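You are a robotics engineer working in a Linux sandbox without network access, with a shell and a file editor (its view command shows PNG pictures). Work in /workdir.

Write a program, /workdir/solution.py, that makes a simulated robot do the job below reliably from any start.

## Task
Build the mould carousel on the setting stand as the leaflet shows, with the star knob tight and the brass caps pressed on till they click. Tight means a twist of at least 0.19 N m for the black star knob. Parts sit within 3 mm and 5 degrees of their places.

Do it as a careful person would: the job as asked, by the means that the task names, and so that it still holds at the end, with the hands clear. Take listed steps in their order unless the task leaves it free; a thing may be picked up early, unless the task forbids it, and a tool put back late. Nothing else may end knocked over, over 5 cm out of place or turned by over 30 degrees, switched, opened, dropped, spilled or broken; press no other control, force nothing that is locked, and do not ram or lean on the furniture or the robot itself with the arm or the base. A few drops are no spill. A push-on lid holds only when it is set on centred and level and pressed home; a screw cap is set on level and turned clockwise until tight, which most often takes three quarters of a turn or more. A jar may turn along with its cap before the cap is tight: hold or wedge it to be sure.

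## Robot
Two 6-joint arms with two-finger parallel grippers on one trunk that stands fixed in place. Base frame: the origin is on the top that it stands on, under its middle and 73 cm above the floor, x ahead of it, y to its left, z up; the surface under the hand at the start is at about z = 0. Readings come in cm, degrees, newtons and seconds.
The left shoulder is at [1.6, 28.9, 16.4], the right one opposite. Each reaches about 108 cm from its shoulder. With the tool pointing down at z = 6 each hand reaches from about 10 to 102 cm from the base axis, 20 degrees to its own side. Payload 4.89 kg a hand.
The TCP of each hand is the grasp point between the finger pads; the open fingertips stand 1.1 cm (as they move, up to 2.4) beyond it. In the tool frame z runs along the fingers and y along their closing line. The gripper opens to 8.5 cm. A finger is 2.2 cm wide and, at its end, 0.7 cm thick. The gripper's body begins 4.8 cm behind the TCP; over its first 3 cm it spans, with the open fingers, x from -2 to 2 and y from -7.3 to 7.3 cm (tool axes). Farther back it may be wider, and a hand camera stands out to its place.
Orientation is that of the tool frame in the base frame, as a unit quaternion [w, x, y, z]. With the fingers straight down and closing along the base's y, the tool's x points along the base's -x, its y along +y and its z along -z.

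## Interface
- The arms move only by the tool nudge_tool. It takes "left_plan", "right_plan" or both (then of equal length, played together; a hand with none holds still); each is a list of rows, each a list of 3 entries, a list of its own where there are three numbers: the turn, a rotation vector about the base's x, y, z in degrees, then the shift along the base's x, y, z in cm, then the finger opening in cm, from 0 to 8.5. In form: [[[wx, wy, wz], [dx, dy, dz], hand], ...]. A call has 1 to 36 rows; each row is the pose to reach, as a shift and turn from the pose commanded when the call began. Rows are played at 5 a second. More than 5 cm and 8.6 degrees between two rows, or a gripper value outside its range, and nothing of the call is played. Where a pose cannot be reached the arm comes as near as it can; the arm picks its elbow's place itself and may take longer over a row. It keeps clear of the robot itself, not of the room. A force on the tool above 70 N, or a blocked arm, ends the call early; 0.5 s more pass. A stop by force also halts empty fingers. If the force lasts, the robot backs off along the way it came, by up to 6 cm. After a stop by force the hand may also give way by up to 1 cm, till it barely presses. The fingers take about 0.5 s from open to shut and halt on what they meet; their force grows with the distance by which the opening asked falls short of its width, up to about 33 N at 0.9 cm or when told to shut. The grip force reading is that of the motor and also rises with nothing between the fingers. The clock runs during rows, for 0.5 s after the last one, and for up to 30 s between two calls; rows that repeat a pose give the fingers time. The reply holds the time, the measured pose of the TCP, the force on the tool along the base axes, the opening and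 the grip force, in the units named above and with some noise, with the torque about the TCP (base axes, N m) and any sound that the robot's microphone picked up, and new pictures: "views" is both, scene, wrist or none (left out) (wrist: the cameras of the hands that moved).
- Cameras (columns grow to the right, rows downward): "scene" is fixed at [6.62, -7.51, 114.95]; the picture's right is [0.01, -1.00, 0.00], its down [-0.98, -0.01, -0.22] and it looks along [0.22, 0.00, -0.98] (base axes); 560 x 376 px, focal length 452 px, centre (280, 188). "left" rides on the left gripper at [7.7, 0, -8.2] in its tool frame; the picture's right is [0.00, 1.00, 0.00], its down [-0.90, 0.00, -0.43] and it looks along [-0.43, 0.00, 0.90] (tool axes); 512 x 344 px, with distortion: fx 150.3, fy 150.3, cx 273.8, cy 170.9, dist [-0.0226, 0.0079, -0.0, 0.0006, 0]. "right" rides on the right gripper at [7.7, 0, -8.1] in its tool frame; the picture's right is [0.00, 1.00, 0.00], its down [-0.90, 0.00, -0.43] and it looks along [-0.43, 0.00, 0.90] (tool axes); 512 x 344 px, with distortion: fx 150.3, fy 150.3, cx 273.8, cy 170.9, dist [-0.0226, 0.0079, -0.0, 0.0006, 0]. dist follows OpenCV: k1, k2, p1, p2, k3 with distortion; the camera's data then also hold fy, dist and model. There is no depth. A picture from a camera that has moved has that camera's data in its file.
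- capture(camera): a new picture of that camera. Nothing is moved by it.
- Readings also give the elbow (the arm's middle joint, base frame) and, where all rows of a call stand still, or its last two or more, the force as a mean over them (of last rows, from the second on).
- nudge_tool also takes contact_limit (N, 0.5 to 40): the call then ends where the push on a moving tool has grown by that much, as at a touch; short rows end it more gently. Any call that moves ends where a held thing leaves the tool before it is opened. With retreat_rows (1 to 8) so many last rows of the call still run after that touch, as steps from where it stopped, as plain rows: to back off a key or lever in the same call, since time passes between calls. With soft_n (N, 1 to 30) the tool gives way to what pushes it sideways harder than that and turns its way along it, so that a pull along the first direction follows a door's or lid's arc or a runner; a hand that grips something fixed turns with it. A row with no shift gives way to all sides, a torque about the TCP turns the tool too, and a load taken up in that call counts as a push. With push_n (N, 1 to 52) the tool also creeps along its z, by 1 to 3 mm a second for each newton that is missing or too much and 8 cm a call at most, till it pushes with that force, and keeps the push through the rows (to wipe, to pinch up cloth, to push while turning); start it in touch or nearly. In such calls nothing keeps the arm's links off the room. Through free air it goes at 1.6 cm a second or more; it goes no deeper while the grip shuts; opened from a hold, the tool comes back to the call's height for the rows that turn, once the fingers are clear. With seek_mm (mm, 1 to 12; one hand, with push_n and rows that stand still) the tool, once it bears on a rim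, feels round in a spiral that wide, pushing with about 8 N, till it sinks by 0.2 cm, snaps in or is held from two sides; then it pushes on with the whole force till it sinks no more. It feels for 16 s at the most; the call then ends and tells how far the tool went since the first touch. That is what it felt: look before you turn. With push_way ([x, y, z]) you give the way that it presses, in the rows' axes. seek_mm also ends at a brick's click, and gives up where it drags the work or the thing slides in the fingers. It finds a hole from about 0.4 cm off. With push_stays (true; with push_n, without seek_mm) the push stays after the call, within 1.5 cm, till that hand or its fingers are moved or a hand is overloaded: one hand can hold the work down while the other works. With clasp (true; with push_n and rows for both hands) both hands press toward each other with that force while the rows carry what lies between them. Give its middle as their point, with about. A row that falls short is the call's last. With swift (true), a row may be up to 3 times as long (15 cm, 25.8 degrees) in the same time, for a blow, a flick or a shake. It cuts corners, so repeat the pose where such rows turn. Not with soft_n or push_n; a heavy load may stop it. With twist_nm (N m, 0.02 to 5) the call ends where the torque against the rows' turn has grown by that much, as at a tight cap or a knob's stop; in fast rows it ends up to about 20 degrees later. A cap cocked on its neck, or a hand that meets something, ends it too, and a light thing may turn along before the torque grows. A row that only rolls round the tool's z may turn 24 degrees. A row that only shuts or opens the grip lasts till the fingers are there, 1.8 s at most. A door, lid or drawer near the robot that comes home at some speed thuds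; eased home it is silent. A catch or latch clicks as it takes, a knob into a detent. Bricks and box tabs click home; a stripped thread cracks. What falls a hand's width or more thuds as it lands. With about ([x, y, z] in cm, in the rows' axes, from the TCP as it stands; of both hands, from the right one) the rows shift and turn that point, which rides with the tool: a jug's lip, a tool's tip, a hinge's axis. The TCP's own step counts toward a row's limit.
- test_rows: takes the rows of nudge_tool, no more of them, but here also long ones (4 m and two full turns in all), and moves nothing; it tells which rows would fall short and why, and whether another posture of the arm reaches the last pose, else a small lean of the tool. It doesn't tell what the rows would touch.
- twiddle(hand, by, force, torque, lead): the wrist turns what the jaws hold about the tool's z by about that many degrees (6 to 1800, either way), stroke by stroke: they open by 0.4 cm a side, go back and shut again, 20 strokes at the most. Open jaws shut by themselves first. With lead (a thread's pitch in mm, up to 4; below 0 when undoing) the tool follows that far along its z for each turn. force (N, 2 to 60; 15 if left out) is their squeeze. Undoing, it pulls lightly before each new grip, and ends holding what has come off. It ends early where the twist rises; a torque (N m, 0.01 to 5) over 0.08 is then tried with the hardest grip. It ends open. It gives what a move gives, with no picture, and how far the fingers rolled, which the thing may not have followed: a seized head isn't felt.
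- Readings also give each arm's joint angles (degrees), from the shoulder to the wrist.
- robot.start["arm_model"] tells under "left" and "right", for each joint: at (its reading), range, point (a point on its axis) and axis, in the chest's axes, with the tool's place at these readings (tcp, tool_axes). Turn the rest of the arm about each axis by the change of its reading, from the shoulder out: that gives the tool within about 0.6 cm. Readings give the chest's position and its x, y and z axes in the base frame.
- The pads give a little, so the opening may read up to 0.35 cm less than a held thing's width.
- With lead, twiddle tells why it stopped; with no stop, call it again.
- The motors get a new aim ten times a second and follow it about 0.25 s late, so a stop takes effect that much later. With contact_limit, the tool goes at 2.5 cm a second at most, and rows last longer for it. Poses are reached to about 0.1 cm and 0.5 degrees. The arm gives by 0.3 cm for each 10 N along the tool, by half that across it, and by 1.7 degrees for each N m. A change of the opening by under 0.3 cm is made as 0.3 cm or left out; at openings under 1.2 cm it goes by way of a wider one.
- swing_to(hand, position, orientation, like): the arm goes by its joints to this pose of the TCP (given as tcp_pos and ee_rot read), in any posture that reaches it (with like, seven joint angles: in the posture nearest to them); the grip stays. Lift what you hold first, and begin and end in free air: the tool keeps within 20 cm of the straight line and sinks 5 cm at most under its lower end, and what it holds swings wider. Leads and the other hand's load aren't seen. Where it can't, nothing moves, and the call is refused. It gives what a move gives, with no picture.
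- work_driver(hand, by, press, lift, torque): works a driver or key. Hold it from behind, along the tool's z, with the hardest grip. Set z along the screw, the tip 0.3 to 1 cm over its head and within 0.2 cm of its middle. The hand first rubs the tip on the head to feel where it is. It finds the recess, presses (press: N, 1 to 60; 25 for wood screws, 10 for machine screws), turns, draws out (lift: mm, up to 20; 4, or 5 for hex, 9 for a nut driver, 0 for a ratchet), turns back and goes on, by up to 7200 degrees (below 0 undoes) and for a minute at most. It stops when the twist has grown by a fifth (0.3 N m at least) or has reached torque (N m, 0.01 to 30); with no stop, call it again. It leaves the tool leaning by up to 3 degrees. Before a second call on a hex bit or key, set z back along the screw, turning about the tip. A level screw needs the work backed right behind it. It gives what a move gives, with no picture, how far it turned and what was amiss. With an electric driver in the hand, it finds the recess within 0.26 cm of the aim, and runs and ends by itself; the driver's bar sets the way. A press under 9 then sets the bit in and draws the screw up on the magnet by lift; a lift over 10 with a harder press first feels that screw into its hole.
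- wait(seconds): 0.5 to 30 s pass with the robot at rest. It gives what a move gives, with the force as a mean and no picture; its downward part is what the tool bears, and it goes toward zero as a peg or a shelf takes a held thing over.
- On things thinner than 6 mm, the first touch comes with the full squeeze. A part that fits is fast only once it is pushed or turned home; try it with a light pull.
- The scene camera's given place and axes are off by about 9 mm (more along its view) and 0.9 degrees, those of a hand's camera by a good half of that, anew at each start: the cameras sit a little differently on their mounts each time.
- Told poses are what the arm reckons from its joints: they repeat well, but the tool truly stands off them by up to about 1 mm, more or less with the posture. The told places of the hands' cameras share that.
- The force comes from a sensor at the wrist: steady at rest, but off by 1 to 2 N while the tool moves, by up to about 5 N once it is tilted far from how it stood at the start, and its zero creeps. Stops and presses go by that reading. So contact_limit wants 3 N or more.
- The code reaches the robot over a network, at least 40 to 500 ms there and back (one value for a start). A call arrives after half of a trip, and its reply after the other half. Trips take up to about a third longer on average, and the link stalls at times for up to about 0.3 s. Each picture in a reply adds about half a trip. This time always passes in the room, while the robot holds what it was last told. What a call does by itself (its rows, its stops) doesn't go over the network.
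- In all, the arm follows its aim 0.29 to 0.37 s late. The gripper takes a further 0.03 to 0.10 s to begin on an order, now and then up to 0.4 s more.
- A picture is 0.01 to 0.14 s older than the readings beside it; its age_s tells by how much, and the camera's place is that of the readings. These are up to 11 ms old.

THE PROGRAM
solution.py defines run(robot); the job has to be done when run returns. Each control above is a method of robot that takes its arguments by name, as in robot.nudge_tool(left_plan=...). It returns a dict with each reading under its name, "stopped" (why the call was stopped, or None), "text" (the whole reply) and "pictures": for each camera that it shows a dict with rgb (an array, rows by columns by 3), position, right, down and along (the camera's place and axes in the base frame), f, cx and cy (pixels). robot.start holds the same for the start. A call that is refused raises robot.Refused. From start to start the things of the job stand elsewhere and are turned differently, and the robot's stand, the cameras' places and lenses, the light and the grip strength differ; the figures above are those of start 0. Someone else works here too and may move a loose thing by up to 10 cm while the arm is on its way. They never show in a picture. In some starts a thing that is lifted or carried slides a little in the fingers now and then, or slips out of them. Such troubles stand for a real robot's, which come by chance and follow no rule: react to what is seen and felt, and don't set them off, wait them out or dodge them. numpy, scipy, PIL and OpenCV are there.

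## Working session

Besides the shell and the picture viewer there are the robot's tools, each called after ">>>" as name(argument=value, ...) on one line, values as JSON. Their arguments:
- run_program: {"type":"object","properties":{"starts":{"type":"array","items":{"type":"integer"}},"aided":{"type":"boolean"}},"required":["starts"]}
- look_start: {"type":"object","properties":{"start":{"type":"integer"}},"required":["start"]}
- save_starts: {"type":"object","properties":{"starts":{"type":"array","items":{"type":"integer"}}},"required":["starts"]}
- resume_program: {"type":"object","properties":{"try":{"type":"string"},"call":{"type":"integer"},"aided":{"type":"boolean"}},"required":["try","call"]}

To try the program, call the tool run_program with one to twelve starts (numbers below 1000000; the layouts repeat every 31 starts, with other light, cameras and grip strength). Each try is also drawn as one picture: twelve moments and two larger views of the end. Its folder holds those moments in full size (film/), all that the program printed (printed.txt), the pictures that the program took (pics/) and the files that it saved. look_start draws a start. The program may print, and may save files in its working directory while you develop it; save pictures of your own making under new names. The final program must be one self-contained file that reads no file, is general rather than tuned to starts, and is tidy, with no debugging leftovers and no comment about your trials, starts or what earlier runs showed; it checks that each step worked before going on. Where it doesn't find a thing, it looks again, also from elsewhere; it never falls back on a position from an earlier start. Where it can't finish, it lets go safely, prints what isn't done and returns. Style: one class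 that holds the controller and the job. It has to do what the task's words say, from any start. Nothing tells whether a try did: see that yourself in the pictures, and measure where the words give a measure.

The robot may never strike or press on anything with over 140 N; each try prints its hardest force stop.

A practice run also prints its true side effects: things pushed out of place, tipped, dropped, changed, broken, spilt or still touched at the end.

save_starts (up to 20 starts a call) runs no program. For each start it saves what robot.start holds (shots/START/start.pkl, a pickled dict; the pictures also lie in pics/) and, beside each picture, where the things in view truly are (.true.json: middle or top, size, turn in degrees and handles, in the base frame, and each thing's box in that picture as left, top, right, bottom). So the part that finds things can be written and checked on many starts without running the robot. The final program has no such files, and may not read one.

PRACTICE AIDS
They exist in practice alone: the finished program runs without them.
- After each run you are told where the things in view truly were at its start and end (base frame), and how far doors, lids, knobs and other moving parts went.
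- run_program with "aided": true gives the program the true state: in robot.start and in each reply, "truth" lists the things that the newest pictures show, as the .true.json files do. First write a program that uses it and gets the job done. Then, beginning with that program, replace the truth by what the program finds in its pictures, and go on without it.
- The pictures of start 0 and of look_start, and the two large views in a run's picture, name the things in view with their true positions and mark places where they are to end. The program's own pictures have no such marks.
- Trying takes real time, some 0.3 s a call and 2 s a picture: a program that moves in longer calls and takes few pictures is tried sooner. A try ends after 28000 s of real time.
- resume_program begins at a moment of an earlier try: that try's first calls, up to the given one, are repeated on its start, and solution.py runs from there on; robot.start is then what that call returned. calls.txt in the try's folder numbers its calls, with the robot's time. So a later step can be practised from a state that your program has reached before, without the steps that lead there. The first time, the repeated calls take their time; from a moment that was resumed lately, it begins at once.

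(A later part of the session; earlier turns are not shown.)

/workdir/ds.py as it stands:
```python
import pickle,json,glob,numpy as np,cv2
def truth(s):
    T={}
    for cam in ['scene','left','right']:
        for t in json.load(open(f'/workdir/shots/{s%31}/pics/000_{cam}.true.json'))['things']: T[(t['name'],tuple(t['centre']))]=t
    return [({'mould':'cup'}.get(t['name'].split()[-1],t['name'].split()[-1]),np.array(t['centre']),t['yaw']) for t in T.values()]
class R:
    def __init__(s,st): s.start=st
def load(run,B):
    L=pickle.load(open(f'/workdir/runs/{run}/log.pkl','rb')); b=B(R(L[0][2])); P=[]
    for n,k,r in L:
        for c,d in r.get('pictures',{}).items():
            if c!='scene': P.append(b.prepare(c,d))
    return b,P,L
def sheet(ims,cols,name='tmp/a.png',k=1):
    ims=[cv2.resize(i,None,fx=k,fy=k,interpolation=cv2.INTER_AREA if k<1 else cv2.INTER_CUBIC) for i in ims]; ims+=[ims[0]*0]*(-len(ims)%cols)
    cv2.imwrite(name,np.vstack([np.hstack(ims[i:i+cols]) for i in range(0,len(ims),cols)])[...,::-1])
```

>>> run_program(starts=[108,109,110,111,112,114,115,118,119,120,121,135])

```text
start 108: the program ran to its end; ended at 1368 s after 552 calls; force stops 0; side effects: none; picture: runs/033_start108/film.png
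truly, at the start (base frame, cm): bronze thrust collar middle [48.1, 4.2, 0.5], turned -66.0 degrees; carousel plate middle [28.6, -4.6, 3.5], turned 137.0 degrees; red spacer sleeve middle [50.0, 11.2, 1.5], turned 31.0 degrees; clamp washer middle [33.4, 14.6, 0.4], turned 87.0 degrees; blue seat ring middle [47.7, -45.6, 0.5], turned -4.0 degrees; nylon cup mould middle [39.0, -58.6, 2.3], turned 68.0 degrees; blue seat ring middle [34.4, -68.5, 0.5], turned -92.0 degrees; nylon cup mould middle [12.1, -58.8, 2.3], turned 66.0 degrees; blue seat ring middle [38.1, -36.6, 0.5], turned 171.0 degrees; nylon cup mould middle [31.3, -59.6, 2.3], turned 100.0 degrees; blue seat ring middle [19.2, -67.3, 0.5], turned 138.0 degrees; nylon cup mould middle [23.1, -50.2, 2.3], turned 175.0 degrees; blue seat ring middle [12.4, -26.3, 0.5], turned 102.0 degrees; nylon cup mould middle [55.7, -63.3, 2.3], turned 149.0 degrees; brass mould cap middle [26.1, -24.8, 0.7], turned 65.0 degrees; brass mould cap middle [37.1, -44.3, 0.7], turned 54.0 degrees
truly, at the end (base frame, cm): carousel plate middle [35.7, -21.0, 8.5], turned 127.0 degrees; red spacer sleeve middle [35.7, -20.9, 10.1], turned 0.0 degrees; clamp washer middle [35.7, -20.9, 12.0], turned -2.0 degrees; blue seat ring middle [42.3, -20.9, 6.1], turned 72.0 degrees; nylon cup mould middle [37.7, -14.7, 8.8], turned 149.0 degrees; blue seat ring middle [30.5, -24.9, 6.1], turned -16.0 degrees; nylon cup mould middle [37.9, -27.2, 8.8], turned 171.0 degrees; blue seat ring middle [37.6, -14.7, 6.1], turned 148.0 degrees; nylon cup mould middle [42.3, -20.9, 8.8], turned 174.0 degrees; blue seat ring middle [30.3, -17.2, 6.1], turned -143.0 degrees; nylon cup mould middle [30.4, -24.9, 8.8], turned -95.0 degrees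; blue seat ring middle [37.9, -27.2, 6.1], turned 162.0 degrees; nylon cup mould middle [30.3, -17.2, 8.8], turned 66.0 degrees; brass mould cap middle [30.3, -17.2, 11.8], turned 60.0 degrees; brass mould cap middle [42.3, -20.9, 11.8], turned 97.0 degrees; brass mould cap middle [30.4, -24.9, 11.8], turned 52.0 degrees
The carousel is built: the knob is tight and all five caps are pressed on.

start 109: the program ran to its end; ended at 1149 s after 529 calls; force stops 0; side effects: none; picture: runs/033_start109/film.png
truly, at the start (base frame, cm): bronze thrust collar middle [42.6, -8.3, 0.5], turned -8.0 degrees; carousel plate middle [34.2, 16.6, 3.5], turned 160.0 degrees; red spacer sleeve middle [49.1, 34.3, 1.5], turned -40.0 degrees; clamp washer middle [39.0, 34.0, 0.4], turned 73.0 degrees; blue seat ring middle [23.2, -34.7, 0.5], turned 60.0 degrees; nylon cup mould middle [30.7, -14.5, 2.3], turned -90.0 degrees; blue seat ring middle [16.2, -16.3, 0.5], turned -170.0 degrees; nylon cup mould middle [19.6, -44.1, 2.3], turned 175.0 degrees; blue seat ring middle [25.0, -22.8, 0.5], turned 65.0 degrees; nylon cup mould middle [32.9, -36.3, 2.3], turned 92.0 degrees; blue seat ring middle [49.1, -30.4, 0.5], turned -130.0 degrees; nylon cup mould middle [37.4, -28.8, 2.3], turned -36.0 degrees; blue seat ring middle [48.2, -39.9, 0.5], turned 91.0 degrees; nylon cup mould middle [40.8, -36.7, 2.3], turned -94.0 degrees; brass mould cap middle [32.4, -21.6, 0.7], turned 49.0 degrees; brass mould cap middle [59.5, -34.8, 0.7], turned -145.0 degrees
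truly, at the end (base frame, cm): carousel plate middle [30.7, -0.9, 8.5], turned 126.0 degrees; red spacer sleeve middle [30.7, -1.0, 10.1], turned -39.0 degrees; clamp washer middle [30.7, -1.0, 12.0], turned 43.0 degrees; blue seat ring middle [25.4, 2.9, 6.1], turned 133.0 degrees; nylon cup mould middle [25.4, -4.8, 8.8], turned -156.0 degrees; blue seat ring middle [25.4, -4.8, 6.1], turned -164.0 degrees; nylon cup mould middle [32.7, -7.3, 8.8], turned -52.0 degrees; blue seat ring middle [32.8, 5.3, 6.1], turned 71.0 degrees; nylon cup mould middle [37.3, -1.0, 8.8], turned 113.0 degrees; blue seat ring middle [37.3, -1.0, 6.1], turned -88.0 degrees; nylon cup mould middle [25.4, 2.9, 8.8], turned -23.0 degrees; blue seat ring middle [32.7, -7.2, 6.1], turned 104.0 degrees; nylon cup mould middle [32.8, 5.3, 8.8], turned -111.0 degrees; brass mould cap middle [37.3, -1.0, 11.8], turned 67.0 degrees; brass mould cap middle [32.7, -7.2, 11.8], turned -73.0 degrees; brass mould cap middle [25.4, 3.0, 11.8], turned -90.0 degrees
The carousel is built: the knob is tight and all five caps are pressed on.

start 110: the program ran to its end; ended at 1537 s after 669 calls; force stops 0; side effects: none; picture: runs/033_start110/film.png
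truly, at the start (base frame, cm): bronze thrust collar middle [45.0, 31.5, 0.5], turned -154.0 degrees; carousel plate middle [28.9, 26.3, 3.5], turned 97.0 degrees; red spacer sleeve middle [44.4, 10.4, 1.5], turned 43.0 degrees; clamp washer middle [59.7, 38.4, 0.4], turned -94.0 degrees; blue seat ring middle [34.1, -28.6, 0.5], turned -107.0 degrees; nylon cup mould middle [43.3, -24.7, 2.3], turned -11.0 degrees; blue seat ring middle [23.7, -21.2, 0.5], turned 115.0 degrees; nylon cup mould middle [54.1, -26.6, 2.3], turned -177.0 degrees; blue seat ring middle [25.9, -8.5, 0.5], turned -115.0 degrees; nylon cup mould middle [19.7, -35.8, 2.3], turned 141.0 degrees; blue seat ring middle [33.1, -18.9, 0.5], turned 47.0 degrees; nylon cup mould middle [46.2, -7.5, 2.3], turned 0.0 degrees; blue seat ring middle [52.7, -33.2, 0.5], turned 92.0 degrees; nylon cup mould middle [37.9, -44.8, 2.3], turned 93.0 degrees; brass mould cap middle [64.8, -25.7, 0.7], turned 171.0 degrees; brass mould cap middle [43.0, -17.3, 0.7], turned -25.0 degrees
truly, at the end (base frame, cm): carousel plate middle [35.7, -1.0, 8.5], turned 55.0 degrees; red spacer sleeve middle [35.7, -1.0, 10.1], turned 172.0 degrees; clamp washer middle [35.7, -1.0, 12.0], turned -167.0 degrees; blue seat ring middle [37.9, -7.2, 6.1], turned -76.0 degrees; nylon cup mould middle [42.4, -0.9, 8.8], turned -4.0 degrees; blue seat ring middle [42.3, -0.9, 6.1], turned 129.0 degrees; nylon cup mould middle [37.9, -7.2, 8.8], turned -178.0 degrees; blue seat ring middle [30.5, -4.9, 6.1], turned -16.0 degrees; nylon cup mould middle [30.3, 2.8, 8.8], turned -99.0 degrees; blue seat ring middle [37.6, 5.3, 6.1], turned 38.0 degrees; nylon cup mould middle [37.7, 5.3, 8.8], turned -170.0 degrees; blue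 seat ring middle [30.3, 2.8, 6.1], turned 107.0 degrees; nylon cup mould middle [30.5, -4.9, 8.8], turned -91.0 degrees; brass mould cap middle [42.3, -0.9, 11.8], turned 149.0 degrees; brass mould cap middle [37.9, -7.2, 11.8], turned -59.0 degrees; brass mould cap middle [30.5, -5.0, 11.8], turned -40.0 degrees
The carousel is built: the knob is tight and all five caps are pressed on.

start 111: the program ran to its end; ended at 2533 s after 979 calls; force stops 0; side effects: none; picture: runs/033_start111/film.png
truly, at the start (base frame, cm): bronze thrust collar middle [47.6, -2.4, 0.5], turned -116.0 degrees; carousel plate middle [32.5, 4.1, 3.5], turned -92.0 degrees; red spacer sleeve middle [47.2, -9.5, 1.5], turned 25.0 degrees; clamp washer middle [45.8, 16.0, 0.4], turned -93.0 degrees; blue seat ring middle [24.1, -26.7, 0.5], turned -74.0 degrees; nylon cup mould middle [39.5, -10.8, 2.3], turned -112.0 degrees; blue seat ring middle [27.8, -66.7, 0.5], turned 127.0 degrees; nylon cup mould middle [29.3, -46.8, 2.3], turned -51.0 degrees; blue seat ring middle [48.6, -30.0, 0.5], turned -8.0 degrees; blue seat ring middle [20.2, -48.7, 0.5], turned -160.0 degrees; nylon cup mould middle [46.8, -53.9, 2.3], turned -130.0 degrees; blue seat ring middle [65.0, -58.5, 0.5], turned 173.0 degrees; nylon cup mould middle [41.2, -65.0, 2.3], turned -6.0 degrees; brass mould cap middle [20.1, -16.5, 0.7], turned -12.0 degrees; brass mould cap middle [47.4, -45.5, 0.7], turned 51.0 degrees; brass mould cap middle [61.0, 4.8, 0.7], turned 88.0 degrees
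truly, at the end (base frame, cm): carousel plate middle [35.7, -21.0, 8.5], turned -92.0 degrees; red spacer sleeve middle [35.7, -21.0, 10.1], turned 33.0 degrees; clamp washer middle [35.7, -21.0, 12.0], turned -124.0 degrees; blue seat ring middle [42.4, -21.3, 6.1], turned -48.0 degrees; nylon cup mould middle [17.0, -7.8, 2.3], turned -42.0 degrees; blue seat ring middle [41.3, -1.5, 2.5], turned -50.0 degrees; nylon cup mould middle [29.3, -46.8, 2.3], turned -51.0 degrees; blue seat ring middle [30.6, -16.9, 6.1], turned -114.0 degrees; nylon cup mould middle [6.7, -61.0, 2.3], turned -51.0 degrees; blue seat ring middle [30.3, -24.6, 6.1], turned -97.0 degrees; nylon cup mould middle [46.8, -53.9, 2.3], turned -130.0 degrees; blue seat ring middle [38.1, -14.8, 6.1], turned -129.0 degrees; nylon cup mould middle [41.2, -65.0, 2.3], turned -6.0 degrees; brass mould cap middle [20.1, -16.5, 0.7], turned -12.0 degrees; brass mould cap middle [47.4, -45.5, 0.7], turned 51.0 degrees; brass mould cap middle [61.0, 4.8, 0.7], turned 88.0 degrees
Stopped: no loose ring is to be seen. Not fitted: 1 x ring, 5 x cup, 5 x cap

start 112: the program ran to its end; ended at 1272 s after 568 calls; force stops 0; side effects: none; picture: runs/033_start112/film.png
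truly, at the start (base frame, cm): bronze thrust collar middle [36.6, 2.3, 0.5], turned 5.0 degrees; carousel plate middle [19.1, 10.4, 3.5], turned 7.0 degrees; red spacer sleeve middle [43.3, -2.4, 1.5], turned -171.0 degrees; clamp washer middle [50.7, 21.2, 0.4], turned -65.0 degrees; blue seat ring middle [22.1, -8.1, 0.5], turned -36.0 degrees; nylon cup mould middle [20.8, -41.1, 2.3], turned -97.0 degrees; blue seat ring middle [22.0, -19.7, 0.5], turned 92.0 degrees; nylon cup mould middle [28.9, -34.8, 2.3], turned 138.0 degrees; blue seat ring middle [38.6, -45.7, 0.5], turned -60.0 degrees; nylon cup mould middle [13.4, -25.4, 2.3], turned -158.0 degrees; blue seat ring middle [53.1, -57.9, 0.5], turned -153.0 degrees; nylon cup mould middle [44.9, -20.1, 2.3], turned -68.0 degrees; blue seat ring middle [26.8, -58.7, 0.5], turned 117.0 degrees; nylon cup mould middle [36.4, -22.7, 2.3], turned -104.0 degrees; brass mould cap middle [46.5, -40.2, 0.7], turned 25.0 degrees; brass mould cap middle [44.0, -29.1, 0.7], turned -18.0 degrees
truly, at the end (base frame, cm): carousel plate middle [35.7, -11.0, 8.5], turned -90.0 degrees; red spacer sleeve middle [35.7, -11.0, 10.1], turned 155.0 degrees; clamp washer middle [35.7, -11.0, 12.0], turned -85.0 degrees; blue seat ring middle [37.8, -4.7, 6.1], turned -22.0 degrees; nylon cup mould middle [30.5, -7.1, 8.8], turned -3.0 degrees; blue seat ring middle [42.4, -11.0, 6.1], turned 105.0 degrees; nylon cup mould middle [37.9, -4.7, 8.8], turned 120.0 degrees; blue seat ring middle [37.7, -17.3, 6.1], turned 37.0 degrees; nylon cup mould middle [30.4, -14.8, 8.8], turned 145.0 degrees; blue seat ring middle [30.4, -7.1, 6.1], turned 163.0 degrees; nylon cup mould middle [42.4, -11.0, 8.8], turned -49.0 degrees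; blue seat ring middle [30.4, -14.8, 6.1], turned 164.0 degrees; nylon cup mould middle [37.7, -17.3, 8.8], turned -164.0 degrees; brass mould cap middle [37.8, -4.7, 11.8], turned 72.0 degrees; brass mould cap middle [37.7, -17.3, 11.8], turned -47.0 degrees; brass mould cap middle [30.4, -7.1, 11.8], turned 107.0 degrees
The carousel is built: the knob is tight and all five caps are pressed on.

start 114: the program ran to its end; ended at 1351 s after 571 calls; force stops 0; side effects: none; picture: runs/033_start114/film.png
truly, at the start (base frame, cm): bronze thrust collar middle [51.0, 26.4, 0.5], turned 88.0 degrees; carousel plate middle [24.7, 14.7, 3.5], turned 178.0 degrees; red spacer sleeve middle [44.3, -13.4, 1.5], turned -61.0 degrees; clamp washer middle [55.3, 19.4, 0.4], turned -177.0 degrees; blue seat ring middle [36.5, -30.6, 0.5], turned 126.0 degrees; nylon cup mould middle [31.7, -43.2, 2.3], turned -91.0 degrees; blue seat ring middle [44.8, -22.6, 0.5], turned 98.0 degrees; nylon cup mould middle [15.6, -51.3, 2.3], turned 178.0 degrees; blue seat ring middle [48.1, -42.8, 0.5], turned 38.0 degrees; nylon cup mould middle [40.0, -40.3, 2.3], turned -74.0 degrees; blue seat ring middle [16.8, -23.3, 0.5], turned -168.0 degrees; nylon cup mould middle [24.7, -28.1, 2.3], turned -100.0 degrees; blue seat ring middle [19.0, -41.0, 0.5], turned -93.0 degrees; nylon cup mould middle [28.0, -35.7, 2.3], turned -65.0 degrees; brass mould cap middle [43.6, -5.4, 0.7], turned 59.0 degrees; brass mould cap middle [35.1, -3.2, 0.7], turned 28.0 degrees
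truly, at the end (base frame, cm): carousel plate middle [35.7, -11.0, 8.5], turned 127.0 degrees; red spacer sleeve middle [35.8, -11.0, 10.1], turned 120.0 degrees; clamp washer middle [35.7, -11.0, 12.0], turned 138.0 degrees; blue seat ring middle [37.9, -17.2, 6.1], turned -167.0 degrees; nylon cup mould middle [37.7, -4.7, 8.8], turned -24.0 degrees; blue seat ring middle [37.7, -4.7, 6.1], turned 22.0 degrees; nylon cup mould middle [30.5, -14.9, 8.8], turned -58.0 degrees; blue seat ring middle [42.4, -10.9, 6.1], turned 97.0 degrees; nylon cup mould middle [30.4, -7.2, 8.8], turned -59.0 degrees; blue seat ring middle [30.3, -7.1, 6.1], turned 103.0 degrees; nylon cup mould middle [37.8, -17.2, 8.8], turned -93.0 degrees; blue seat ring middle [30.4, -14.9, 6.1], turned 106.0 degrees; nylon cup mould middle [42.3, -10.9, 8.8], turned -36.0 degrees; brass mould cap middle [37.8, -17.2, 11.8], turned -166.0 degrees; brass mould cap middle [42.3, -10.9, 11.8], turned 132.0 degrees; brass mould cap middle [37.7, -4.7, 11.8], turned -31.0 degrees
The carousel is built: the knob is tight and all five caps are pressed on.

start 115: the program ran to its end; ended at 1190 s after 542 calls; force stops 0; side effects: none; picture: runs/033_start115/film.png
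truly, at the start (base frame, cm): bronze thrust collar middle [48.4, 6.8, 0.5], turned -12.0 degrees; carousel plate middle [38.9, 25.4, 3.5], turned -79.0 degrees; red spacer sleeve middle [57.8, 20.2, 1.5], turned -7.0 degrees; clamp washer middle [57.5, 39.4, 0.4], turned -88.0 degrees; blue seat ring middle [22.7, -8.1, 0.5], turned 106.0 degrees; nylon cup mould middle [41.3, 8.2, 2.3], turned 172.0 degrees; blue seat ring middle [59.8, -37.0, 0.5], turned -87.0 degrees; nylon cup mould middle [46.1, -4.3, 2.3], turned -49.0 degrees; blue seat ring middle [37.1, -18.1, 0.5], turned 98.0 degrees; nylon cup mould middle [35.5, -36.9, 2.3], turned -121.0 degrees; blue seat ring middle [45.1, -32.7, 0.5], turned 173.0 degrees; blue seat ring middle [54.9, -47.2, 0.5], turned -32.0 degrees; nylon cup mould middle [36.2, -48.9, 2.3], turned -157.0 degrees; brass mould cap middle [42.8, -24.1, 0.7], turned -77.0 degrees; brass mould cap middle [23.7, -41.2, 0.7], turned 9.0 degrees; brass mould cap middle [46.2, -15.1, 0.7], turned 11.0 degrees
truly, at the end (base frame, cm): carousel plate middle [35.7, -1.0, 8.5], turned -163.0 degrees; red spacer sleeve middle [35.7, -1.0, 10.1], turned 13.0 degrees; clamp washer middle [35.7, -1.0, 12.0], turned 153.0 degrees; blue seat ring middle [37.8, 5.3, 6.1], turned 36.0 degrees; nylon cup mould middle [37.8, 5.3, 8.8], turned 115.0 degrees; blue seat ring middle [30.5, 2.9, 6.1], turned -119.0 degrees; nylon cup mould middle [42.3, -1.1, 8.8], turned -45.0 degrees; blue seat ring middle [37.7, -7.3, 6.1], turned 112.0 degrees; nylon cup mould middle [37.7, -7.3, 8.8], turned -110.0 degrees; blue seat ring middle [42.3, -1.1, 6.1], turned -173.0 degrees; nylon cup mould middle [30.4, -4.8, 8.8], turned 85.0 degrees; blue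 seat ring middle [30.4, -4.8, 6.1], turned 19.0 degrees; nylon cup mould middle [30.4, 2.9, 8.8], turned -122.0 degrees; brass mould cap middle [42.3, -1.1, 11.8], turned -40.0 degrees; brass mould cap middle [30.3, -4.8, 11.8], turned 72.0 degrees; brass mould cap middle [37.7, -7.3, 11.8], turned 64.0 degrees
The carousel is built: the knob is tight and all five caps are pressed on.

start 118: the program ran to its end; ended at 1388 s after 595 calls; force stops 0; side effects: none; picture: runs/033_start118/film.png
truly, at the start (base frame, cm): bronze thrust collar middle [59.0, 29.9, 0.5], turned -8.0 degrees; carousel plate middle [33.3, 25.9, 3.5], turned -93.0 degrees; red spacer sleeve middle [47.8, 33.0, 1.5], turned 54.0 degrees; clamp washer middle [44.0, 9.4, 0.4], turned 135.0 degrees; blue seat ring middle [18.6, 5.3, 0.5], turned 86.0 degrees; nylon cup mould middle [21.2, -42.1, 2.3], turned -101.0 degrees; blue seat ring middle [33.3, -43.5, 0.5], turned -138.0 degrees; nylon cup mould middle [41.8, -35.9, 2.3], turned 180.0 degrees; blue seat ring middle [31.9, -11.8, 0.5], turned -60.0 degrees; nylon cup mould middle [29.4, -23.3, 2.3], turned 157.0 degrees; blue seat ring middle [20.4, -12.1, 0.5], turned 76.0 degrees; nylon cup mould middle [25.7, -30.6, 2.3], turned -15.0 degrees; blue seat ring middle [51.5, -31.2, 0.5], turned 37.0 degrees; nylon cup mould middle [48.3, -47.8, 2.3], turned -69.0 degrees; brass mould cap middle [45.9, 1.7, 0.7], turned -107.0 degrees; brass mould cap middle [47.8, -9.8, 0.7], turned -21.0 degrees
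truly, at the end (base frame, cm): carousel plate middle [35.7, -1.0, 8.5], turned -89.0 degrees; red spacer sleeve middle [35.7, -0.9, 10.1], turned 58.0 degrees; clamp washer middle [35.7, -0.9, 12.0], turned 154.0 degrees; blue seat ring middle [30.3, 2.8, 6.1], turned 7.0 degrees; nylon cup mould middle [30.4, -4.9, 8.8], turned 49.0 degrees; blue seat ring middle [37.8, -7.2, 6.1], turned -10.0 degrees; nylon cup mould middle [37.7, 5.3, 8.8], turned 164.0 degrees; blue seat ring middle [30.4, -4.9, 6.1], turned -153.0 degrees; nylon cup mould middle [42.3, -0.9, 8.8], turned 179.0 degrees; blue seat ring middle [37.7, 5.3, 6.1], turned 65.0 degrees; nylon cup mould middle [30.3, 2.8, 8.8], turned 7.0 degrees; blue seat ring middle [42.3, -0.9, 6.1], turned 89.0 degrees; nylon cup mould middle [37.8, -7.2, 8.8], turned -60.0 degrees; brass mould cap middle [30.3, 2.9, 11.8], turned -22.0 degrees; brass mould cap middle [30.4, -4.9, 11.8], turned -91.0 degrees; brass mould cap middle [37.6, 5.3, 11.8], turned -102.0 degrees
The carousel is built: the knob is tight and all five caps are pressed on.

start 119: the program ran to its end; ended at 1302 s after 601 calls; force stops 0; side effects: none; picture: runs/033_start119/film.png
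truly, at the start (base frame, cm): bronze thrust collar middle [44.2, 8.9, 0.5], turned 138.0 degrees; carousel plate middle [37.0, 26.7, 3.5], turned 4.0 degrees; red spacer sleeve middle [52.2, 32.4, 1.5], turned -109.0 degrees; clamp washer middle [58.8, 32.8, 0.4], turned -141.0 degrees; blue seat ring middle [37.5, -21.2, 0.5], turned -132.0 degrees; nylon cup mould middle [44.4, -47.1, 2.3], turned -46.0 degrees; blue seat ring middle [48.5, -20.9, 0.5], turned 56.0 degrees; nylon cup mould middle [27.0, 7.0, 2.3], turned -94.0 degrees; blue seat ring middle [32.6, -37.3, 0.5], turned 46.0 degrees; nylon cup mould middle [27.7, -17.1, 2.3], turned 63.0 degrees; blue seat ring middle [19.1, -44.1, 0.5], turned -49.0 degrees; nylon cup mould middle [42.4, -34.4, 2.3], turned 139.0 degrees; blue seat ring middle [33.1, -47.0, 0.5], turned 137.0 degrees; nylon cup mould middle [13.5, -23.4, 2.3], turned -139.0 degrees; brass mould cap middle [35.2, -9.4, 0.7], turned 44.0 degrees; brass mould cap middle [46.7, -14.0, 0.7], turned -107.0 degrees
truly, at the end (base frame, cm): carousel plate middle [35.7, -1.0, 8.5], turned -18.0 degrees; red spacer sleeve middle [35.7, -1.0, 10.1], turned -162.0 degrees; clamp washer middle [35.7, -1.0, 12.0], turned -165.0 degrees; blue seat ring middle [30.4, 2.9, 6.1], turned -116.0 degrees; nylon cup mould middle [30.3, -4.8, 8.8], turned 16.0 degrees; blue seat ring middle [42.3, -1.0, 6.1], turned 58.0 degrees; nylon cup mould middle [30.4, 2.9, 8.8], turned -95.0 degrees; blue seat ring middle [37.8, 5.3, 6.1], turned 41.0 degrees; nylon cup mould middle [42.3, -1.0, 8.8], turned 88.0 degrees; blue seat ring middle [37.7, -7.3, 6.1], turned 69.0 degrees; nylon cup mould middle [37.8, 5.3, 8.8], turned 126.0 degrees; blue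 seat ring middle [30.3, -4.8, 6.1], turned 164.0 degrees; nylon cup mould middle [37.7, -7.3, 8.8], turned -101.0 degrees; brass mould cap middle [42.3, -1.0, 11.8], turned -83.0 degrees; brass mould cap middle [30.4, 3.0, 11.8], turned -145.0 degrees; brass mould cap middle [30.3, -4.8, 11.8], turned -5.0 degrees
The carousel is built: the knob is tight and all five caps are pressed on.

start 120: the program ran to its end; ended at 1313 s after 622 calls; force stops 0; side effects: none; picture: runs/033_start120/film.png
truly, at the start (base frame, cm): bronze thrust collar middle [50.2, 12.2, 0.5], turned -87.0 degrees; carousel plate middle [34.2, 24.3, 3.5], turned 106.0 degrees; red spacer sleeve middle [49.7, 29.2, 1.5], turned 30.0 degrees; clamp washer middle [63.4, 29.4, 0.4], turned 117.0 degrees; blue seat ring middle [46.6, -7.4, 0.5], turned 70.0 degrees; nylon cup mould middle [18.9, -37.1, 2.3], turned 83.0 degrees; blue seat ring middle [12.1, -10.5, 0.5], turned -126.0 degrees; nylon cup mould middle [16.2, 0.2, 2.3], turned 171.0 degrees; blue seat ring middle [39.0, -37.3, 0.5], turned 127.0 degrees; nylon cup mould middle [47.7, -39.5, 2.3], turned 160.0 degrees; blue seat ring middle [34.2, -12.1, 0.5], turned -94.0 degrees; nylon cup mould middle [55.4, -33.1, 2.3], turned 43.0 degrees; blue seat ring middle [30.2, -49.3, 0.5], turned 37.0 degrees; nylon cup mould middle [26.4, -16.2, 2.3], turned -56.0 degrees; brass mould cap middle [27.5, -32.9, 0.7], turned 171.0 degrees; brass mould cap middle [40.6, -27.5, 0.7], turned -94.0 degrees
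truly, at the end (base frame, cm): carousel plate middle [35.7, -0.9, 8.5], turned 126.0 degrees; red spacer sleeve middle [35.7, -0.9, 10.1], turned 24.0 degrees; clamp washer middle [35.7, -1.0, 12.0], turned -136.0 degrees; blue seat ring middle [37.8, 5.3, 6.1], turned -3.0 degrees; nylon cup mould middle [30.3, -4.8, 8.8], turned -155.0 degrees; blue seat ring middle [37.7, -7.3, 6.1], turned -8.0 degrees; nylon cup mould middle [37.7, -7.3, 8.8], turned -155.0 degrees; blue seat ring middle [42.3, -1.0, 6.1], turned 144.0 degrees; nylon cup mould middle [30.4, 2.9, 8.8], turned -172.0 degrees; blue seat ring middle [30.4, 2.9, 6.1], turned -108.0 degrees; nylon cup mould middle [37.8, 5.3, 8.8], turned 87.0 degrees; blue seat ring middle [30.3, -4.8, 6.1], turned 134.0 degrees; nylon cup mould middle [42.3, -1.0, 8.8], turned -35.0 degrees; brass mould cap middle [30.4, 3.0, 11.8], turned -171.0 degrees; brass mould cap middle [30.3, -4.8, 11.8], turned -35.0 degrees; brass mould cap middle [42.3, -1.0, 11.8], turned -111.0 degrees
The carousel is built: the knob is tight and all five caps are pressed on.

start 121: the program ran to its end; ended at 1633 s after 645 calls; force stops 0; side effects: none; picture: runs/033_start121/film.png
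truly, at the start (base frame, cm): bronze thrust collar middle [48.9, -13.8, 0.5], turned 158.0 degrees; carousel plate middle [35.5, 25.4, 3.5], turned 9.0 degrees; red spacer sleeve middle [49.9, 18.6, 1.5], turned -175.0 degrees; clamp washer middle [59.0, 29.0, 0.4], turned 54.0 degrees; blue seat ring middle [10.8, -10.3, 0.5], turned -163.0 degrees; nylon cup mould middle [34.0, 8.6, 2.3], turned -38.0 degrees; blue seat ring middle [22.3, -20.2, 0.5], turned 92.0 degrees; nylon cup mould middle [43.0, -44.9, 2.3], turned -114.0 degrees; blue seat ring middle [53.0, -47.2, 0.5], turned 38.0 degrees; nylon cup mould middle [26.5, -29.5, 2.3], turned 69.0 degrees; blue seat ring middle [44.7, -21.9, 0.5], turned -83.0 degrees; nylon cup mould middle [18.6, -47.0, 2.3], turned -16.0 degrees; blue seat ring middle [27.2, -44.3, 0.5], turned -126.0 degrees; nylon cup mould middle [50.8, -35.2, 2.3], turned -40.0 degrees; brass mould cap middle [25.3, -3.8, 0.7], turned -54.0 degrees; brass mould cap middle [36.3, -19.9, 0.7], turned -86.0 degrees
truly, at the end (base frame, cm): carousel plate middle [35.7, -1.0, 8.5], turned -18.0 degrees; red spacer sleeve middle [35.7, -1.0, 10.1], turned 164.0 degrees; clamp washer middle [35.7, -1.0, 12.0], turned 44.0 degrees; blue seat ring middle [37.8, -7.2, 6.1], turned 170.0 degrees; nylon cup mould middle [42.3, -0.9, 8.8], turned -54.0 degrees; blue seat ring middle [37.8, 5.3, 6.1], turned 71.0 degrees; nylon cup mould middle [30.4, -4.8, 8.8], turned -45.0 degrees; blue seat ring middle [30.4, -4.9, 6.1], turned 52.0 degrees; nylon cup mould middle [37.7, 5.3, 8.8], turned 55.0 degrees; blue seat ring middle [42.4, -0.9, 6.1], turned -51.0 degrees; nylon cup mould middle [21.2, -51.6, 2.3], turned -12.0 degrees; blue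 seat ring middle [30.4, 2.9, 6.1], turned -115.0 degrees; nylon cup mould middle [30.4, 2.9, 8.8], turned -39.0 degrees; brass mould cap middle [17.0, -2.4, 0.7], turned 40.0 degrees; brass mould cap middle [36.3, -19.9, 0.7], turned -86.0 degrees; brass mould cap middle [22.3, 6.5, 0.7], turned 93.0 degrees
Stopped: no room to take the cup. Not fitted: 1 x cup, 5 x cap

start 135: the program ran to its end; ended at 2395 s after 1009 calls; force stops 0; side effects: none; picture: runs/033_start135/film.png
truly, at the start (base frame, cm): bronze thrust collar middle [45.8, 0.1, 0.5], turned -112.0 degrees; carousel plate middle [31.8, 14.0, 3.5], turned -93.0 degrees; red spacer sleeve middle [53.6, 24.5, 1.5], turned 0.0 degrees; clamp washer middle [46.0, 8.8, 0.4], turned 126.0 degrees; blue seat ring middle [28.9, -23.5, 0.5], turned 2.0 degrees; nylon cup mould middle [32.6, -53.7, 2.3], turned -126.0 degrees; blue seat ring middle [40.2, -31.7, 0.5], turned -173.0 degrees; nylon cup mould middle [49.0, -13.4, 2.3], turned 168.0 degrees; blue seat ring middle [22.5, -58.4, 0.5], turned 94.0 degrees; nylon cup mould middle [53.3, -38.0, 2.3], turned -69.0 degrees; blue seat ring middle [27.2, -33.1, 0.5], turned 62.0 degrees; nylon cup mould middle [22.0, -42.4, 2.3], turned 90.0 degrees; blue seat ring middle [37.6, -22.9, 0.5], turned -46.0 degrees; nylon cup mould middle [48.7, -22.2, 2.3], turned 131.0 degrees; brass mould cap middle [32.1, -1.6, 0.7], turned 165.0 degrees; brass mould cap middle [32.5, -42.4, 0.7], turned 103.0 degrees
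truly, at the end (base frame, cm): carousel plate middle [35.7, -11.0, 8.5], turned -90.0 degrees; clamp washer middle [35.7, -11.0, 12.0], turned 113.0 degrees; blue seat ring middle [30.3, -7.2, 6.1], turned -37.0 degrees; nylon cup mould middle [30.4, -15.0, 8.8], turned -52.0 degrees; nylon cup mould middle [37.7, -4.7, 8.8], turned -158.0 degrees; blue seat ring middle [37.8, -17.3, 6.1], turned 67.0 degrees; nylon cup mould middle [30.4, -7.2, 8.8], turned -52.0 degrees; blue seat ring middle [30.4, -14.9, 6.1], turned 128.0 degrees; nylon cup mould middle [37.8, -17.3, 8.8], turned 171.0 degrees; blue seat ring middle [37.7, -4.7, 6.1], turned -50.0 degrees; nylon cup mould middle [42.3, -11.0, 8.8], turned 137.0 degrees; brass mould cap middle [42.3, -11.0, 11.8], turned 119.0 degrees; brass mould cap middle [37.7, -4.7, 11.8], turned -79.0 degrees; brass mould cap middle [30.3, -7.2, 11.8], turned 14.0 degrees; brass mould cap middle [30.4, -14.9, 11.8], turned -98.0 degrees; black star knob middle [35.7, -11.0, 14.0], turned -99.0 degrees
Stopped: no loose cap is to be seen. Not fitted: 1 x cap
```

```bash
cd /workdir && python3 sm.py 033 | grep -v PRINT | cut -c1-260; cat lg.py; cat dv.py
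```

```text
033_start108 step 20 calls 552 seeks 2 slips 
033_start109 step 20 calls 529 seeks 3 slips knob#173:0.4 cup#392:0.3 
  step0: #52 DROP;
033_start110 step 20 calls 669 seeks 1 slips knob#225:0.4 cap#535:0.5 
  step0: #47 collar moved;
  step1: #101 DROP;
  step3: #175 no loose washer;
  step14: #459 DROP;
  step18: #594 cap moved;
033_start111 step 9 calls 979 seeks 6 slips knob#179:1.4 ring#340:1.4 
  step3: #142 DROP;
  step8: #335 ring does not slide on; #340 something stands where ring was to be put down; #346 ring moved;**
  step9: #442 no loose ring;*********
033_start112 step 20 calls 568 seeks 1 slips 
  step0: #43 fingers did not close on collar; #45 collar moved;
033_start114 step 20 calls 571 seeks 1 slips 
  step0: #51 fingers met something on way to collar;
033_start115 step 20 calls 542 seeks 1 slips 
033_start118 step 20 calls 595 seeks 1 slips 
  step5: #238 DROP;
  step13: #407 DROP;
033_start119 step 20 calls 601 seeks 1 slips 
  step1: #57 cap moved;
033_start120 step 20 calls 622 seeks 1 slips knob#182:0.9 
  step9: #336 DROP;*
  step19: #591 DROP;
033_start121 step 14 calls 645 seeks 1 slips 
  step1: #59 fingers did not close on cap;
  step14: #458 SHORT; #458 arm fell short of cup; #467 cup does not keep its place; #470 no room to take cup; #482 SHORT; #482 arm fell short of cup; #487 SHORT; #487 arm fell short of cup; #494 shove 18,-47,0; #531 no room to take cup;****
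033_start135 step 19 calls 1009 seeks 1 slips 
  step0: #63 DROP;
  step1: #122 DROP;
  step2: #156 sleeve moved;
  step16: #525 DROP;
  step19: #607 no loose cap;*********
import pickle,sys,numpy as np,re
np.set_printoptions(precision=2,suppress=True,linewidth=200)
L=pickle.load(open(f'runs/{sys.argv[1]}/log.pkl','rb')); mode=sys.argv[2] if len(sys.argv)>2 else 'n'
lo,hi=(map(int,sys.argv[3].split(':')) if len(sys.argv)>3 else (0,9999)); c=0
for n,k,r in L:
    if n not in('note','step','start'): c+=1
    if not lo<=c<=hi: continue
    if n in('note','step'): print(' ',n[0],*[round(float(x),2) if isinstance(x,(float,np.floating)) else x for x in k])
    elif n not in('start','capture'):
        h='left' if 'left_plan' in k or k.get('hand')=='left' else 'right'
        opt={a:v for a,v in k.items() if not a.endswith('plan') and a not in('views','hand')}
        txt=' '.join(l for l in r['text'].split('\n') if not re.match(r'(hardest|left_|right_|time|chest|(left|right) joints allow)',l))
        if mode=='a' or (mode=='o' and (opt or r['stopped'])) or (r['stopped'] and not opt):
            print(c,f"{r['time']:.0f}s",h[0],n[:4],len(k.get(h+'_plan',[])),opt,np.array(r[h+'_tcp_pos']),np.array(r[h+'_ft_force']).round(1),np.array(r[h+'_torque']),r[h+'_gripper_width'],re.sub(r"stopped in row|\(\w+ hand\)|; the commanded.*|by as much as was asked|the \w+ tool went since the first|, or is held from two sides","",txt)[:200])
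# helpers: builder with state from a run, pictures by call number
from ds import *
import solution as S
from types import SimpleNamespace as NS
np.set_printoptions(precision=2,suppress=True,linewidth=200)
def calls(run): return [x for x in pickle.load(open(f'runs/{run}/log.pkl','rb')) if x[0] not in('note','step')]
def builder(run,i):
    L=calls(run); b=S.CarouselBuilder(R(L[0][2])); vars(b).update(pickle.load(open(f'runs/{run}/state{i}.pkl','rb')))
    for t in b.loose+b.fitted+[b.stand]: vars(t).setdefault('tilt',0); vars(t).setdefault('doubtful',False)
    return b,L
def pic(b,L,i):
    j=i
    while L[j][0]=='capture': j-=1
    b.readings=L[j][2]; (c,d),=L[i][2]['pictures'].items(); return b.prepare(c,d)
def crop(b,p,point,s,size=260,gamma=.7,pts=()):
    c=b.project(p,np.array(point,float)); M=np.array([[2*s/size,0,c[0]-s],[0,2*s/size,c[1]-s]])
    im=cv2.warpAffine((255*(p.rgb/255.)**gamma).astype(np.uint8),M,(size,size),flags=cv2.INTER_CUBIC|cv2.WARP_INVERSE_MAP)
    for u in pts: cv2.circle(im,tuple(((u-c+s)*size/2/s).astype(int).tolist()),1,(255,0,255))
    return im
def tests(self,picture,thing):
    kind, part, place, axes = thing.kind, S.PARTS[thing.kind], thing.place, self.frame(thing.yaw, thing.tilt)
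    edges = self.trace(picture, kind, place, axes)
    pixels, normals = edges.pixels[edges.silhouette], edges.normals[edges.silhouette]
    if not len(pixels): return 'unseen'
    colour = self.coloured(picture, kind)
    band = max(2.8, 0.3 * picture.focal[0] / np.linalg.norm(place - self.camera_pose(picture)[0]))
    face, around = self.project(picture, self.face(thing)), pixels + band * normals
    bright = picture.tone.mean(2)
    shade = np.log(np.median(self.sample(bright, pixels - 1.5 * normals)) / np.median(self.sample(bright, pixels + 2 * band * normals)))
    middle = self.project(picture, place + part.height * S.UP + 0.1 * self.heading(S.FIFTHS))
    hole = np.log(np.median(self.sample(bright, face)) / self.sample(bright, middle).mean())
    d=dict(share=edges.share,face=self.sample(colour, face).mean(),inner=self.sample(colour, pixels - 1.5 * normals).mean(),table=self.sample(picture.table, around).mean(),carr=self.sample(colour, around).mean(),edge=np.median(self.edge_strength(picture, pixels, normals)),shade=shade,hole=hole,g=np.median(self.sample(picture.green,face)),b=np.median(self.sample(picture.blue,face)),lev=np.median(self.sample(picture.rgb[...,1],face)))
    if kind=='knob' and not thing.tilt: d['lobed']=self.match(picture, kind, place, axes, S.TOP_EDGE) - self.match(picture, kind, place, self.frame(thing.yaw + 30), S.TOP_EDGE)
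    return ' '.join(f'{k}={v:.2f}' for k,v in d.items())
def show(b,p,t,s=45):
    e=b.trace(p,t.kind,t.place,b.frame(t.yaw,t.tilt)); return crop(b,p,t.place+S.UP*.5,s,pts=e.pixels[::2])
```

```bash
cd /workdir && cat src/g_world.py
```

```text
    # ------------------------------------------------------------------ what stands where

    @staticmethod
    def group(sightings, within):
        """Sorts sightings into lists that each show one thing, the nearest sighting first."""
        groups = []
        for sighting in sorted(sightings, key=lambda one: one.distance):
            for group in groups:
                if group[0].kind == sighting.kind and np.linalg.norm(group[0].place - sighting.place) < within:
                    group.append(sighting)
                    break
            else:
                groups.append([sighting])
        return groups

    def calibrate(self, hand, sightings):
        """Finds how a camera sits on its mount, from the same parts seen in many of its pictures."""
        sightings = [one for one in sightings if one.picture.camera == hand]
        for within in (2.6, 1.2, 0.6):
            for one in sightings:
                one.pixel = self.project(one.picture, one.place + PARTS[one.kind].height * UP)
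            groups = [group for group in self.group(sightings, within)
                      if len(group) > 1 and PARTS[group[0].kind].bore]
            heights = [PARTS[group[0].kind].height for group in groups]

            def misfit(values):
                tops = np.column_stack([values[6:].reshape(-1, 2), heights])
                return np.concatenate([0.3 * values[:6]] + [
                    self.project(one.picture, top, values[:6]) - one.pixel
                    for group, top in zip(groups, tops) for one in group])

            first = np.concatenate([self.mount[hand]] + [group[0].place[:2] for group in groups])
            self.mount[hand] = least_squares(misfit, first, loss="cauchy", f_scale=within / 3, max_nfev=20).x[:6]
            for one in sightings:
                place = self.back_project(one.picture, one.pixel, PARTS[one.kind].height)[0] * [1, 1, 0]
                one.place = self.fit_resting([one.picture], one.kind, place, one.yaw, 0.25)[0]

    def find_leaflet(self, pictures):
        """Place and yaw of the leaflet that leans behind the stand, or None."""
        slope = np.radians(LEAFLET_SLOPE)
        rise = np.array([np.cos(slope), 0, np.sin(slope)])
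        half = LEAFLET_WIDTH / 2
        rim = np.array([[0, y, 0] for y in np.linspace(-half + 1, half - 1, 12)]
                       + [length * rise + [0, y, 0] for y in (-half, half) for length in np.arange(2, 24, 4)])
        inward = np.array([rise] * 12 + [[0, 1, 0]] * 6 + [[0, -1, 0]] * 6)
        x, y, yaw = (v.ravel() for v in np.meshgrid(
            np.arange(6, 30, 1.0), np.arange(-16, 17, 1.0), np.arange(-15, 16, 3.0)))
        places, frames = self.stand.place + np.column_stack([x, y, 0 * x]), self.turn(yaw[:, None] * UP)
        score = 0.0
        for picture in pictures:
            paper = ~picture.table & picture.clear & (picture.tone.mean(2) > np.median(picture.tone))
            inner, outer = (self.project(picture, places[:, None] + (rim + side * inward) @ frames.transpose(0, 2, 1))
                            for side in (1.0, -1.0))
            score += (self.sample(paper, inner) * self.sample(picture.table, outer)).sum(1)
        if score.max() < 20:
            return None
        place, yaw = self.fit_resting(pictures, "leaflet", places[score.argmax()], yaw[score.argmax()], 1.0, 3.0)
        return SimpleNamespace(place=place, yaw=yaw)

    def carve(self, picture):
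        """Strikes out the space through which the picture shows the bare table."""
        points = self.unseen_origin + np.argwhere(self.unseen)
        rays = points - self.camera_pose(picture)[0]
        lengths = np.linalg.norm(rays, axis=1)
        bare = ndimage.binary_closing(picture.table, np.ones((2, 2))) & picture.clear
        gap = self.sample(ndimage.distance_transform_edt(bare), self.project(picture, points))
        self.unseen[self.unseen] = (gap < 1 + 0.55 * picture.focal[0] / lengths) | (rays[:, 2] > -0.35 * lengths)

    def map_clutter(self):
        """Whatever may stand on the table and is neither a part nor the stand, the leaflet or the robot."""
        ground = self.unseen_origin + np.insert(np.indices(self.unseen.shape[:2]), 2, 0, 0).transpose(1, 2, 0)
        known = [(*SHOULDER[:2] * MIRROR[hand][:2], 15) for hand in HANDS] + [(0, 0, 11)]
        known += [(*self.middle(thing)[:2], self.extent(thing)[0] + 1.8) for thing in self.loose + [self.stand]]
        self.unseen[self.room_distance(ground) < 2.5] = False
        for x, y, radius in known:
            self.unseen[np.hypot(ground[..., 0] - x, ground[..., 1] - y) < radius] = False
        self.unseen = np.logical_and.accumulate(self.unseen, axis=2)
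        self.clutter = cKDTree(np.vstack([self.unseen_origin + np.argwhere(self.unseen), -99 * UP]))

    def amid_fixtures(self, thing):
        """Whether a thing is where the survey showed neither the table nor a part, and so is likely no part."""
        footprint = self.middle(thing) + np.multiply.outer([0.8, 1.7], self.heading(np.arange(0, 360, 30.0)))
        return self.sample(self.fixtures.T, (footprint - self.unseen_origin)[..., :2]).mean() > 0.65

    def posts(self, ignore=()):
        """Upright cylinders (x, y, radius, bottom, top) that cover the parts and the stand above its foot."""
        x, y, _ = self.stand.place
        index_pin = self.stand.place + INDEX_CIRCLE * self.heading(self.stand.index)
        posts = [(x, y, DISC_RADIUS, 0, DISC_TOP), (x, y, SPINDLE_RADIUS, 0, SPINDLE_TOP),
                 (x, y, STUD_RADIUS, 0, STUD_TOP), (*index_pin[:2], 0.25, 0, INDEX_TOP)]
        for thing in self.loose + self.fitted:
            if any(thing is other for other in ignore):
                continue
            x, y, bottom = self.middle(thing)
            radius, height = self.extent(thing)
            if thing.kind == "cup" and not thing.tilt:
                posts.append((x, y, (radius + PARTS["cup"].top) / 2, bottom, bottom + height))
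                height /= 2
            posts.append((x, y, radius, bottom, bottom + height))
            if thing.kind == "plate":
                posts.append((x, y, HUB_RADIUS, bottom, bottom + HUB_HEIGHT))
                posts += [(*pin[:2], PIN_RADIUS, bottom, bottom + PIN_HEIGHT)
                          for pin in thing.place + PIN_CIRCLE * self.heading(thing.yaw + FIFTHS)]
        return posts

    def by_plate(self, thing):
        """Whether a loose part is on or under the fitted plate."""
        away = np.hypot(*(self.middle(thing) - self.stand.place)[:2])
        return self.plate() is not None and away < PARTS["plate"].foot + self.extent(thing)[0]

    def overhung(self, thing):
        return self.by_plate(thing) and self.middle(thing)[2] < PARTS["plate"].seat

    def notice(self, picture, lost=()):
        """Brings the list of loose parts up to date with a picture; gives the parts that it shows."""
        shown = []
        kinds = [kind for kind in COUNTS if sum(thing.kind == kind for thing in self.fitted) < COUNTS[kind]]
        for seen in self.spot(picture, kinds, lost):
            if self.amid_fixtures(seen) and (seen.tilt or seen.kind not in self.overlooked):
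                continue
            near = [thing for thing in self.loose if thing.kind == seen.kind
                    and np.linalg.norm(self.middle(thing) - self.middle(seen)) < 1.6 * PARTS[thing.kind].foot]
            thing = near[0] if near else SimpleNamespace(kind=seen.kind, votes=0, tilt=None)
            if not near:
                self.loose.append(thing)
            if thing.tilt != seen.tilt or thing.votes <= 0:
                thing.tilt, thing.distance, thing.doubtful = seen.tilt, np.inf, True
            if (seen.distance < max(thing.distance, 22)
                    or np.linalg.norm(thing.place - seen.place) > 0.025 * seen.distance):
                thing.place, thing.yaw, thing.distance = seen.place, seen.yaw, seen.distance
            thing.votes = max(thing.votes, 0) + (2 if seen.distance < 27 else 1)
            shown.append(thing)
        self.loose = [thing for thing in self.loose
                      if any(thing is other for other in shown) or not self.gone(picture, thing)]
        self.map_clutter()
        return shown

    def gone(self, picture, thing):
        """Whether the picture shows bare table where this part was."""
        return self.sample(picture.table & picture.clear, self.project(picture, self.face(thing))).mean() > 0.6

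    def find_index_pin(self, pictures):
        """The direction from the spindle to the red pin, which stands square to the stand's foot."""
        angles = self.stand.yaw + np.arange(0, 360, 45.0)
        points = (self.stand.place + INDEX_CIRCLE * self.heading(angles)[:, None]
                  + np.linspace(DISC_TOP + 0.4, INDEX_TOP - 0.2, 5)[:, None] * UP)
        redness = sum(self.sample(-(picture.green + picture.blue / 2) * picture.clear,
                                  self.project(picture, points)).mean(1) for picture in pictures)
        return angles[redness.argmax()]

    def gather(self, sightings):
        """Takes the stand and the loose parts from the sightings of many pictures."""
        things = [SimpleNamespace(kind=group[0].kind, place=np.median([one.place for one in group[:5]], 0),
                                  yaw=group[0].yaw, tilt=0, distance=group[0].distance, votes=len(group),
                                  doubtful=len(group) < 3)
                  for group in self.group(sightings, 1.5)]
        things.sort(key=lambda thing: -thing.votes)
        self.loose = []
        for thing in things:
            if thing.kind == "stand":
                self.stand = self.stand or SimpleNamespace(**vars(thing), index=0.0)
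            elif self.missing(thing.kind) > 0:
                if all(np.linalg.norm(thing.place - other.place) > 2.2 for other in self.loose):
                    self.loose.append(thing)

    def missing(self, kind):
        return COUNTS[kind] - sum(thing.kind == kind and thing.votes > 0 for thing in self.loose + self.fitted)

    def survey(self):
        """Looks over the whole table from above, then at the stand from close by with each hand."""
        pictures = [self.prepare(hand, self.robot.start["pictures"][hand]) for hand in HANDS]
        self.find_walls(pictures)
        sightings = []
        for shift, turn in ((0, 0), (6, 120), (-6, 240)):
            for hand, x, from_wall, yaw in SURVEY_VIEWS:
                y = self.side_wall + from_wall if from_wall else SHOULDER[1] + 14
                picture = self.go_and_look(hand, [x + shift, y + shift], yaw + turn, UNSURVEYED_HEIGHT + 5)
                if picture:
                    pictures.append(picture)
                    sightings += self.spot(picture, PARTS)
            for hand in HANDS:
                self.calibrate(hand, sightings)
            self.gather(sightings)
            if self.stand:
                break
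        else:
            raise Setback("the setting stand was not found")
        self.find_walls(pictures)
        self.leaflet = self.find_leaflet(pictures[2:])
        self.unseen_origin = np.array([-2, self.side_wall + 1, 0.6])
        self.unseen = np.ones((int(self.back_wall + 2), int(90 - self.side_wall), int(UNSURVEYED_HEIGHT)), bool)
        for picture in pictures:
            self.carve(picture)
        self.map_clutter()
        close = {}
        for hand in HANDS:
            close[hand] = self.circle(hand, self.stand.place, STUD_TOP + 6)
            sightings += [one for picture in close[hand] for one in self.spot(picture, COUNTS)]
            self.calibrate(hand, sightings)
        self.gather(sightings)
        for hand in HANDS:
            self.spindle[hand], self.stand.yaw = self.fit_resting(
                close[hand], "stand", self.stand.place, self.stand.yaw, 0.6, 3.0)
        self.stand.place = np.mean(list(self.spindle.values()), 0)
        self.stand.index = self.find_index_pin(close["left"] + close["right"])
        self.map_clutter()
        self.fixtures = self.unseen[..., 0].copy()
        self.overlooked = {kind for kind in COUNTS if self.missing(kind) > 0}

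    def circle(self, hand, spot, height):
        """Pictures of a spot from three sides, so that the camera's errors cancel."""
        pictures = [self.go_and_look(hand, spot, yaw, height) for yaw in (-120, 0, 120)]
        return [picture for picture in pictures if picture]

    def looker(self, spot):
        """The hand that is best placed to look at a spot."""
        return min(HANDS, key=lambda hand: 12 * self.parked(hand)
                   + abs(np.linalg.norm(spot[:2] - (SHOULDER * MIRROR[hand])[:2]) - 55))

    def examine(self, thing):
        """Finds from three sides whether a part is there, and whether it stands, lies or is upside down."""
        kind, spot = thing.kind, self.middle(thing)
        pictures = self.circle(self.looker(spot), spot, spot[2] + PARTS[kind].hold + self.rise(kind) + 5)
        pictures = [picture for picture in pictures if not self.hidden(picture, spot, kind)]
        for _ in range(2):
            fits = [self.settle(pictures, kind, spot, tilt) for tilt in [0, *FALLEN.get(kind, ())]]
            best = max(fits, key=lambda seen: self.likeness(pictures, seen))
            if np.linalg.norm(self.middle(best) - spot) < 0.6:
                break
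            spot = self.middle(best)
        agreeing = sum(self.looks_like(picture, best, not self.amid_fixtures(best)) for picture in pictures)
        vars(thing).update(vars(best), distance=20.0, doubtful=False, votes=4 * (2 * agreeing >= max(len(pictures), 1)))
        self.note("examined", kind, thing.place, thing.yaw, thing.tilt, agreeing, len(pictures), np.array([self.likeness(pictures, seen) for seen in fits]))

    def settle_doubts(self):
        """Examines the doubtful parts, as long as some of their kind are not accounted for."""
        for thing in sorted(self.loose, key=lambda one: -one.votes):
            if thing.doubtful and COUNTS[thing.kind] > sum(
                    one.kind == thing.kind and one.votes > 0 and not one.doubtful for one in self.loose + self.fitted):
                if self.overhung(thing):
                    thing.doubtful = False
                else:
                    self.examine(thing)
        sure = [thing for thing in self.loose if thing.votes > 0 and not thing.doubtful]
        self.loose = sure + [thing for thing in self.loose if not self.by_plate(thing) and all(
            np.linalg.norm(self.middle(thing) - self.middle(one)) > self.extent(one)[0] + 1 for one in sure)]

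    def search(self, kind, near):
        """Looks round a place, under the plate and all over the table, till one more part of this kind is known."""
        missing = self.missing(kind)
        xs, ys = np.arange(8, self.back_wall, 24), np.arange(self.side_wall + 12, self.stand.place[1] + 55, 24)
        spots = np.stack(np.meshgrid(xs, ys), -1).reshape(-1, 2)
        views = [(spot, self.random.uniform(0, 360), 21) for spot in spots]
        views += [(self.stand.place[:2] + 19 * self.heading(angle)[:2], angle + self.random.choice([-115, 115]), 10)
                  for angle in np.arange(0, 360, 60) + self.random.uniform(0, 60)]
        views.sort(key=lambda view: np.linalg.norm(view[0] - near[:2]))
        first = self.random.uniform(0, 120)
        for spot, yaw, height in [(near[:2], first + turn, 21) for turn in (0, 120, 240)] + views:
            picture = self.go_and_look(self.looker(spot), spot, yaw, height)
            if picture:
                self.carve(picture)
                self.notice(picture, [kind])
            missing = max(missing, self.missing(kind))
            if self.missing(kind) < missing:
                return
        self.overlooked.add(kind)
```

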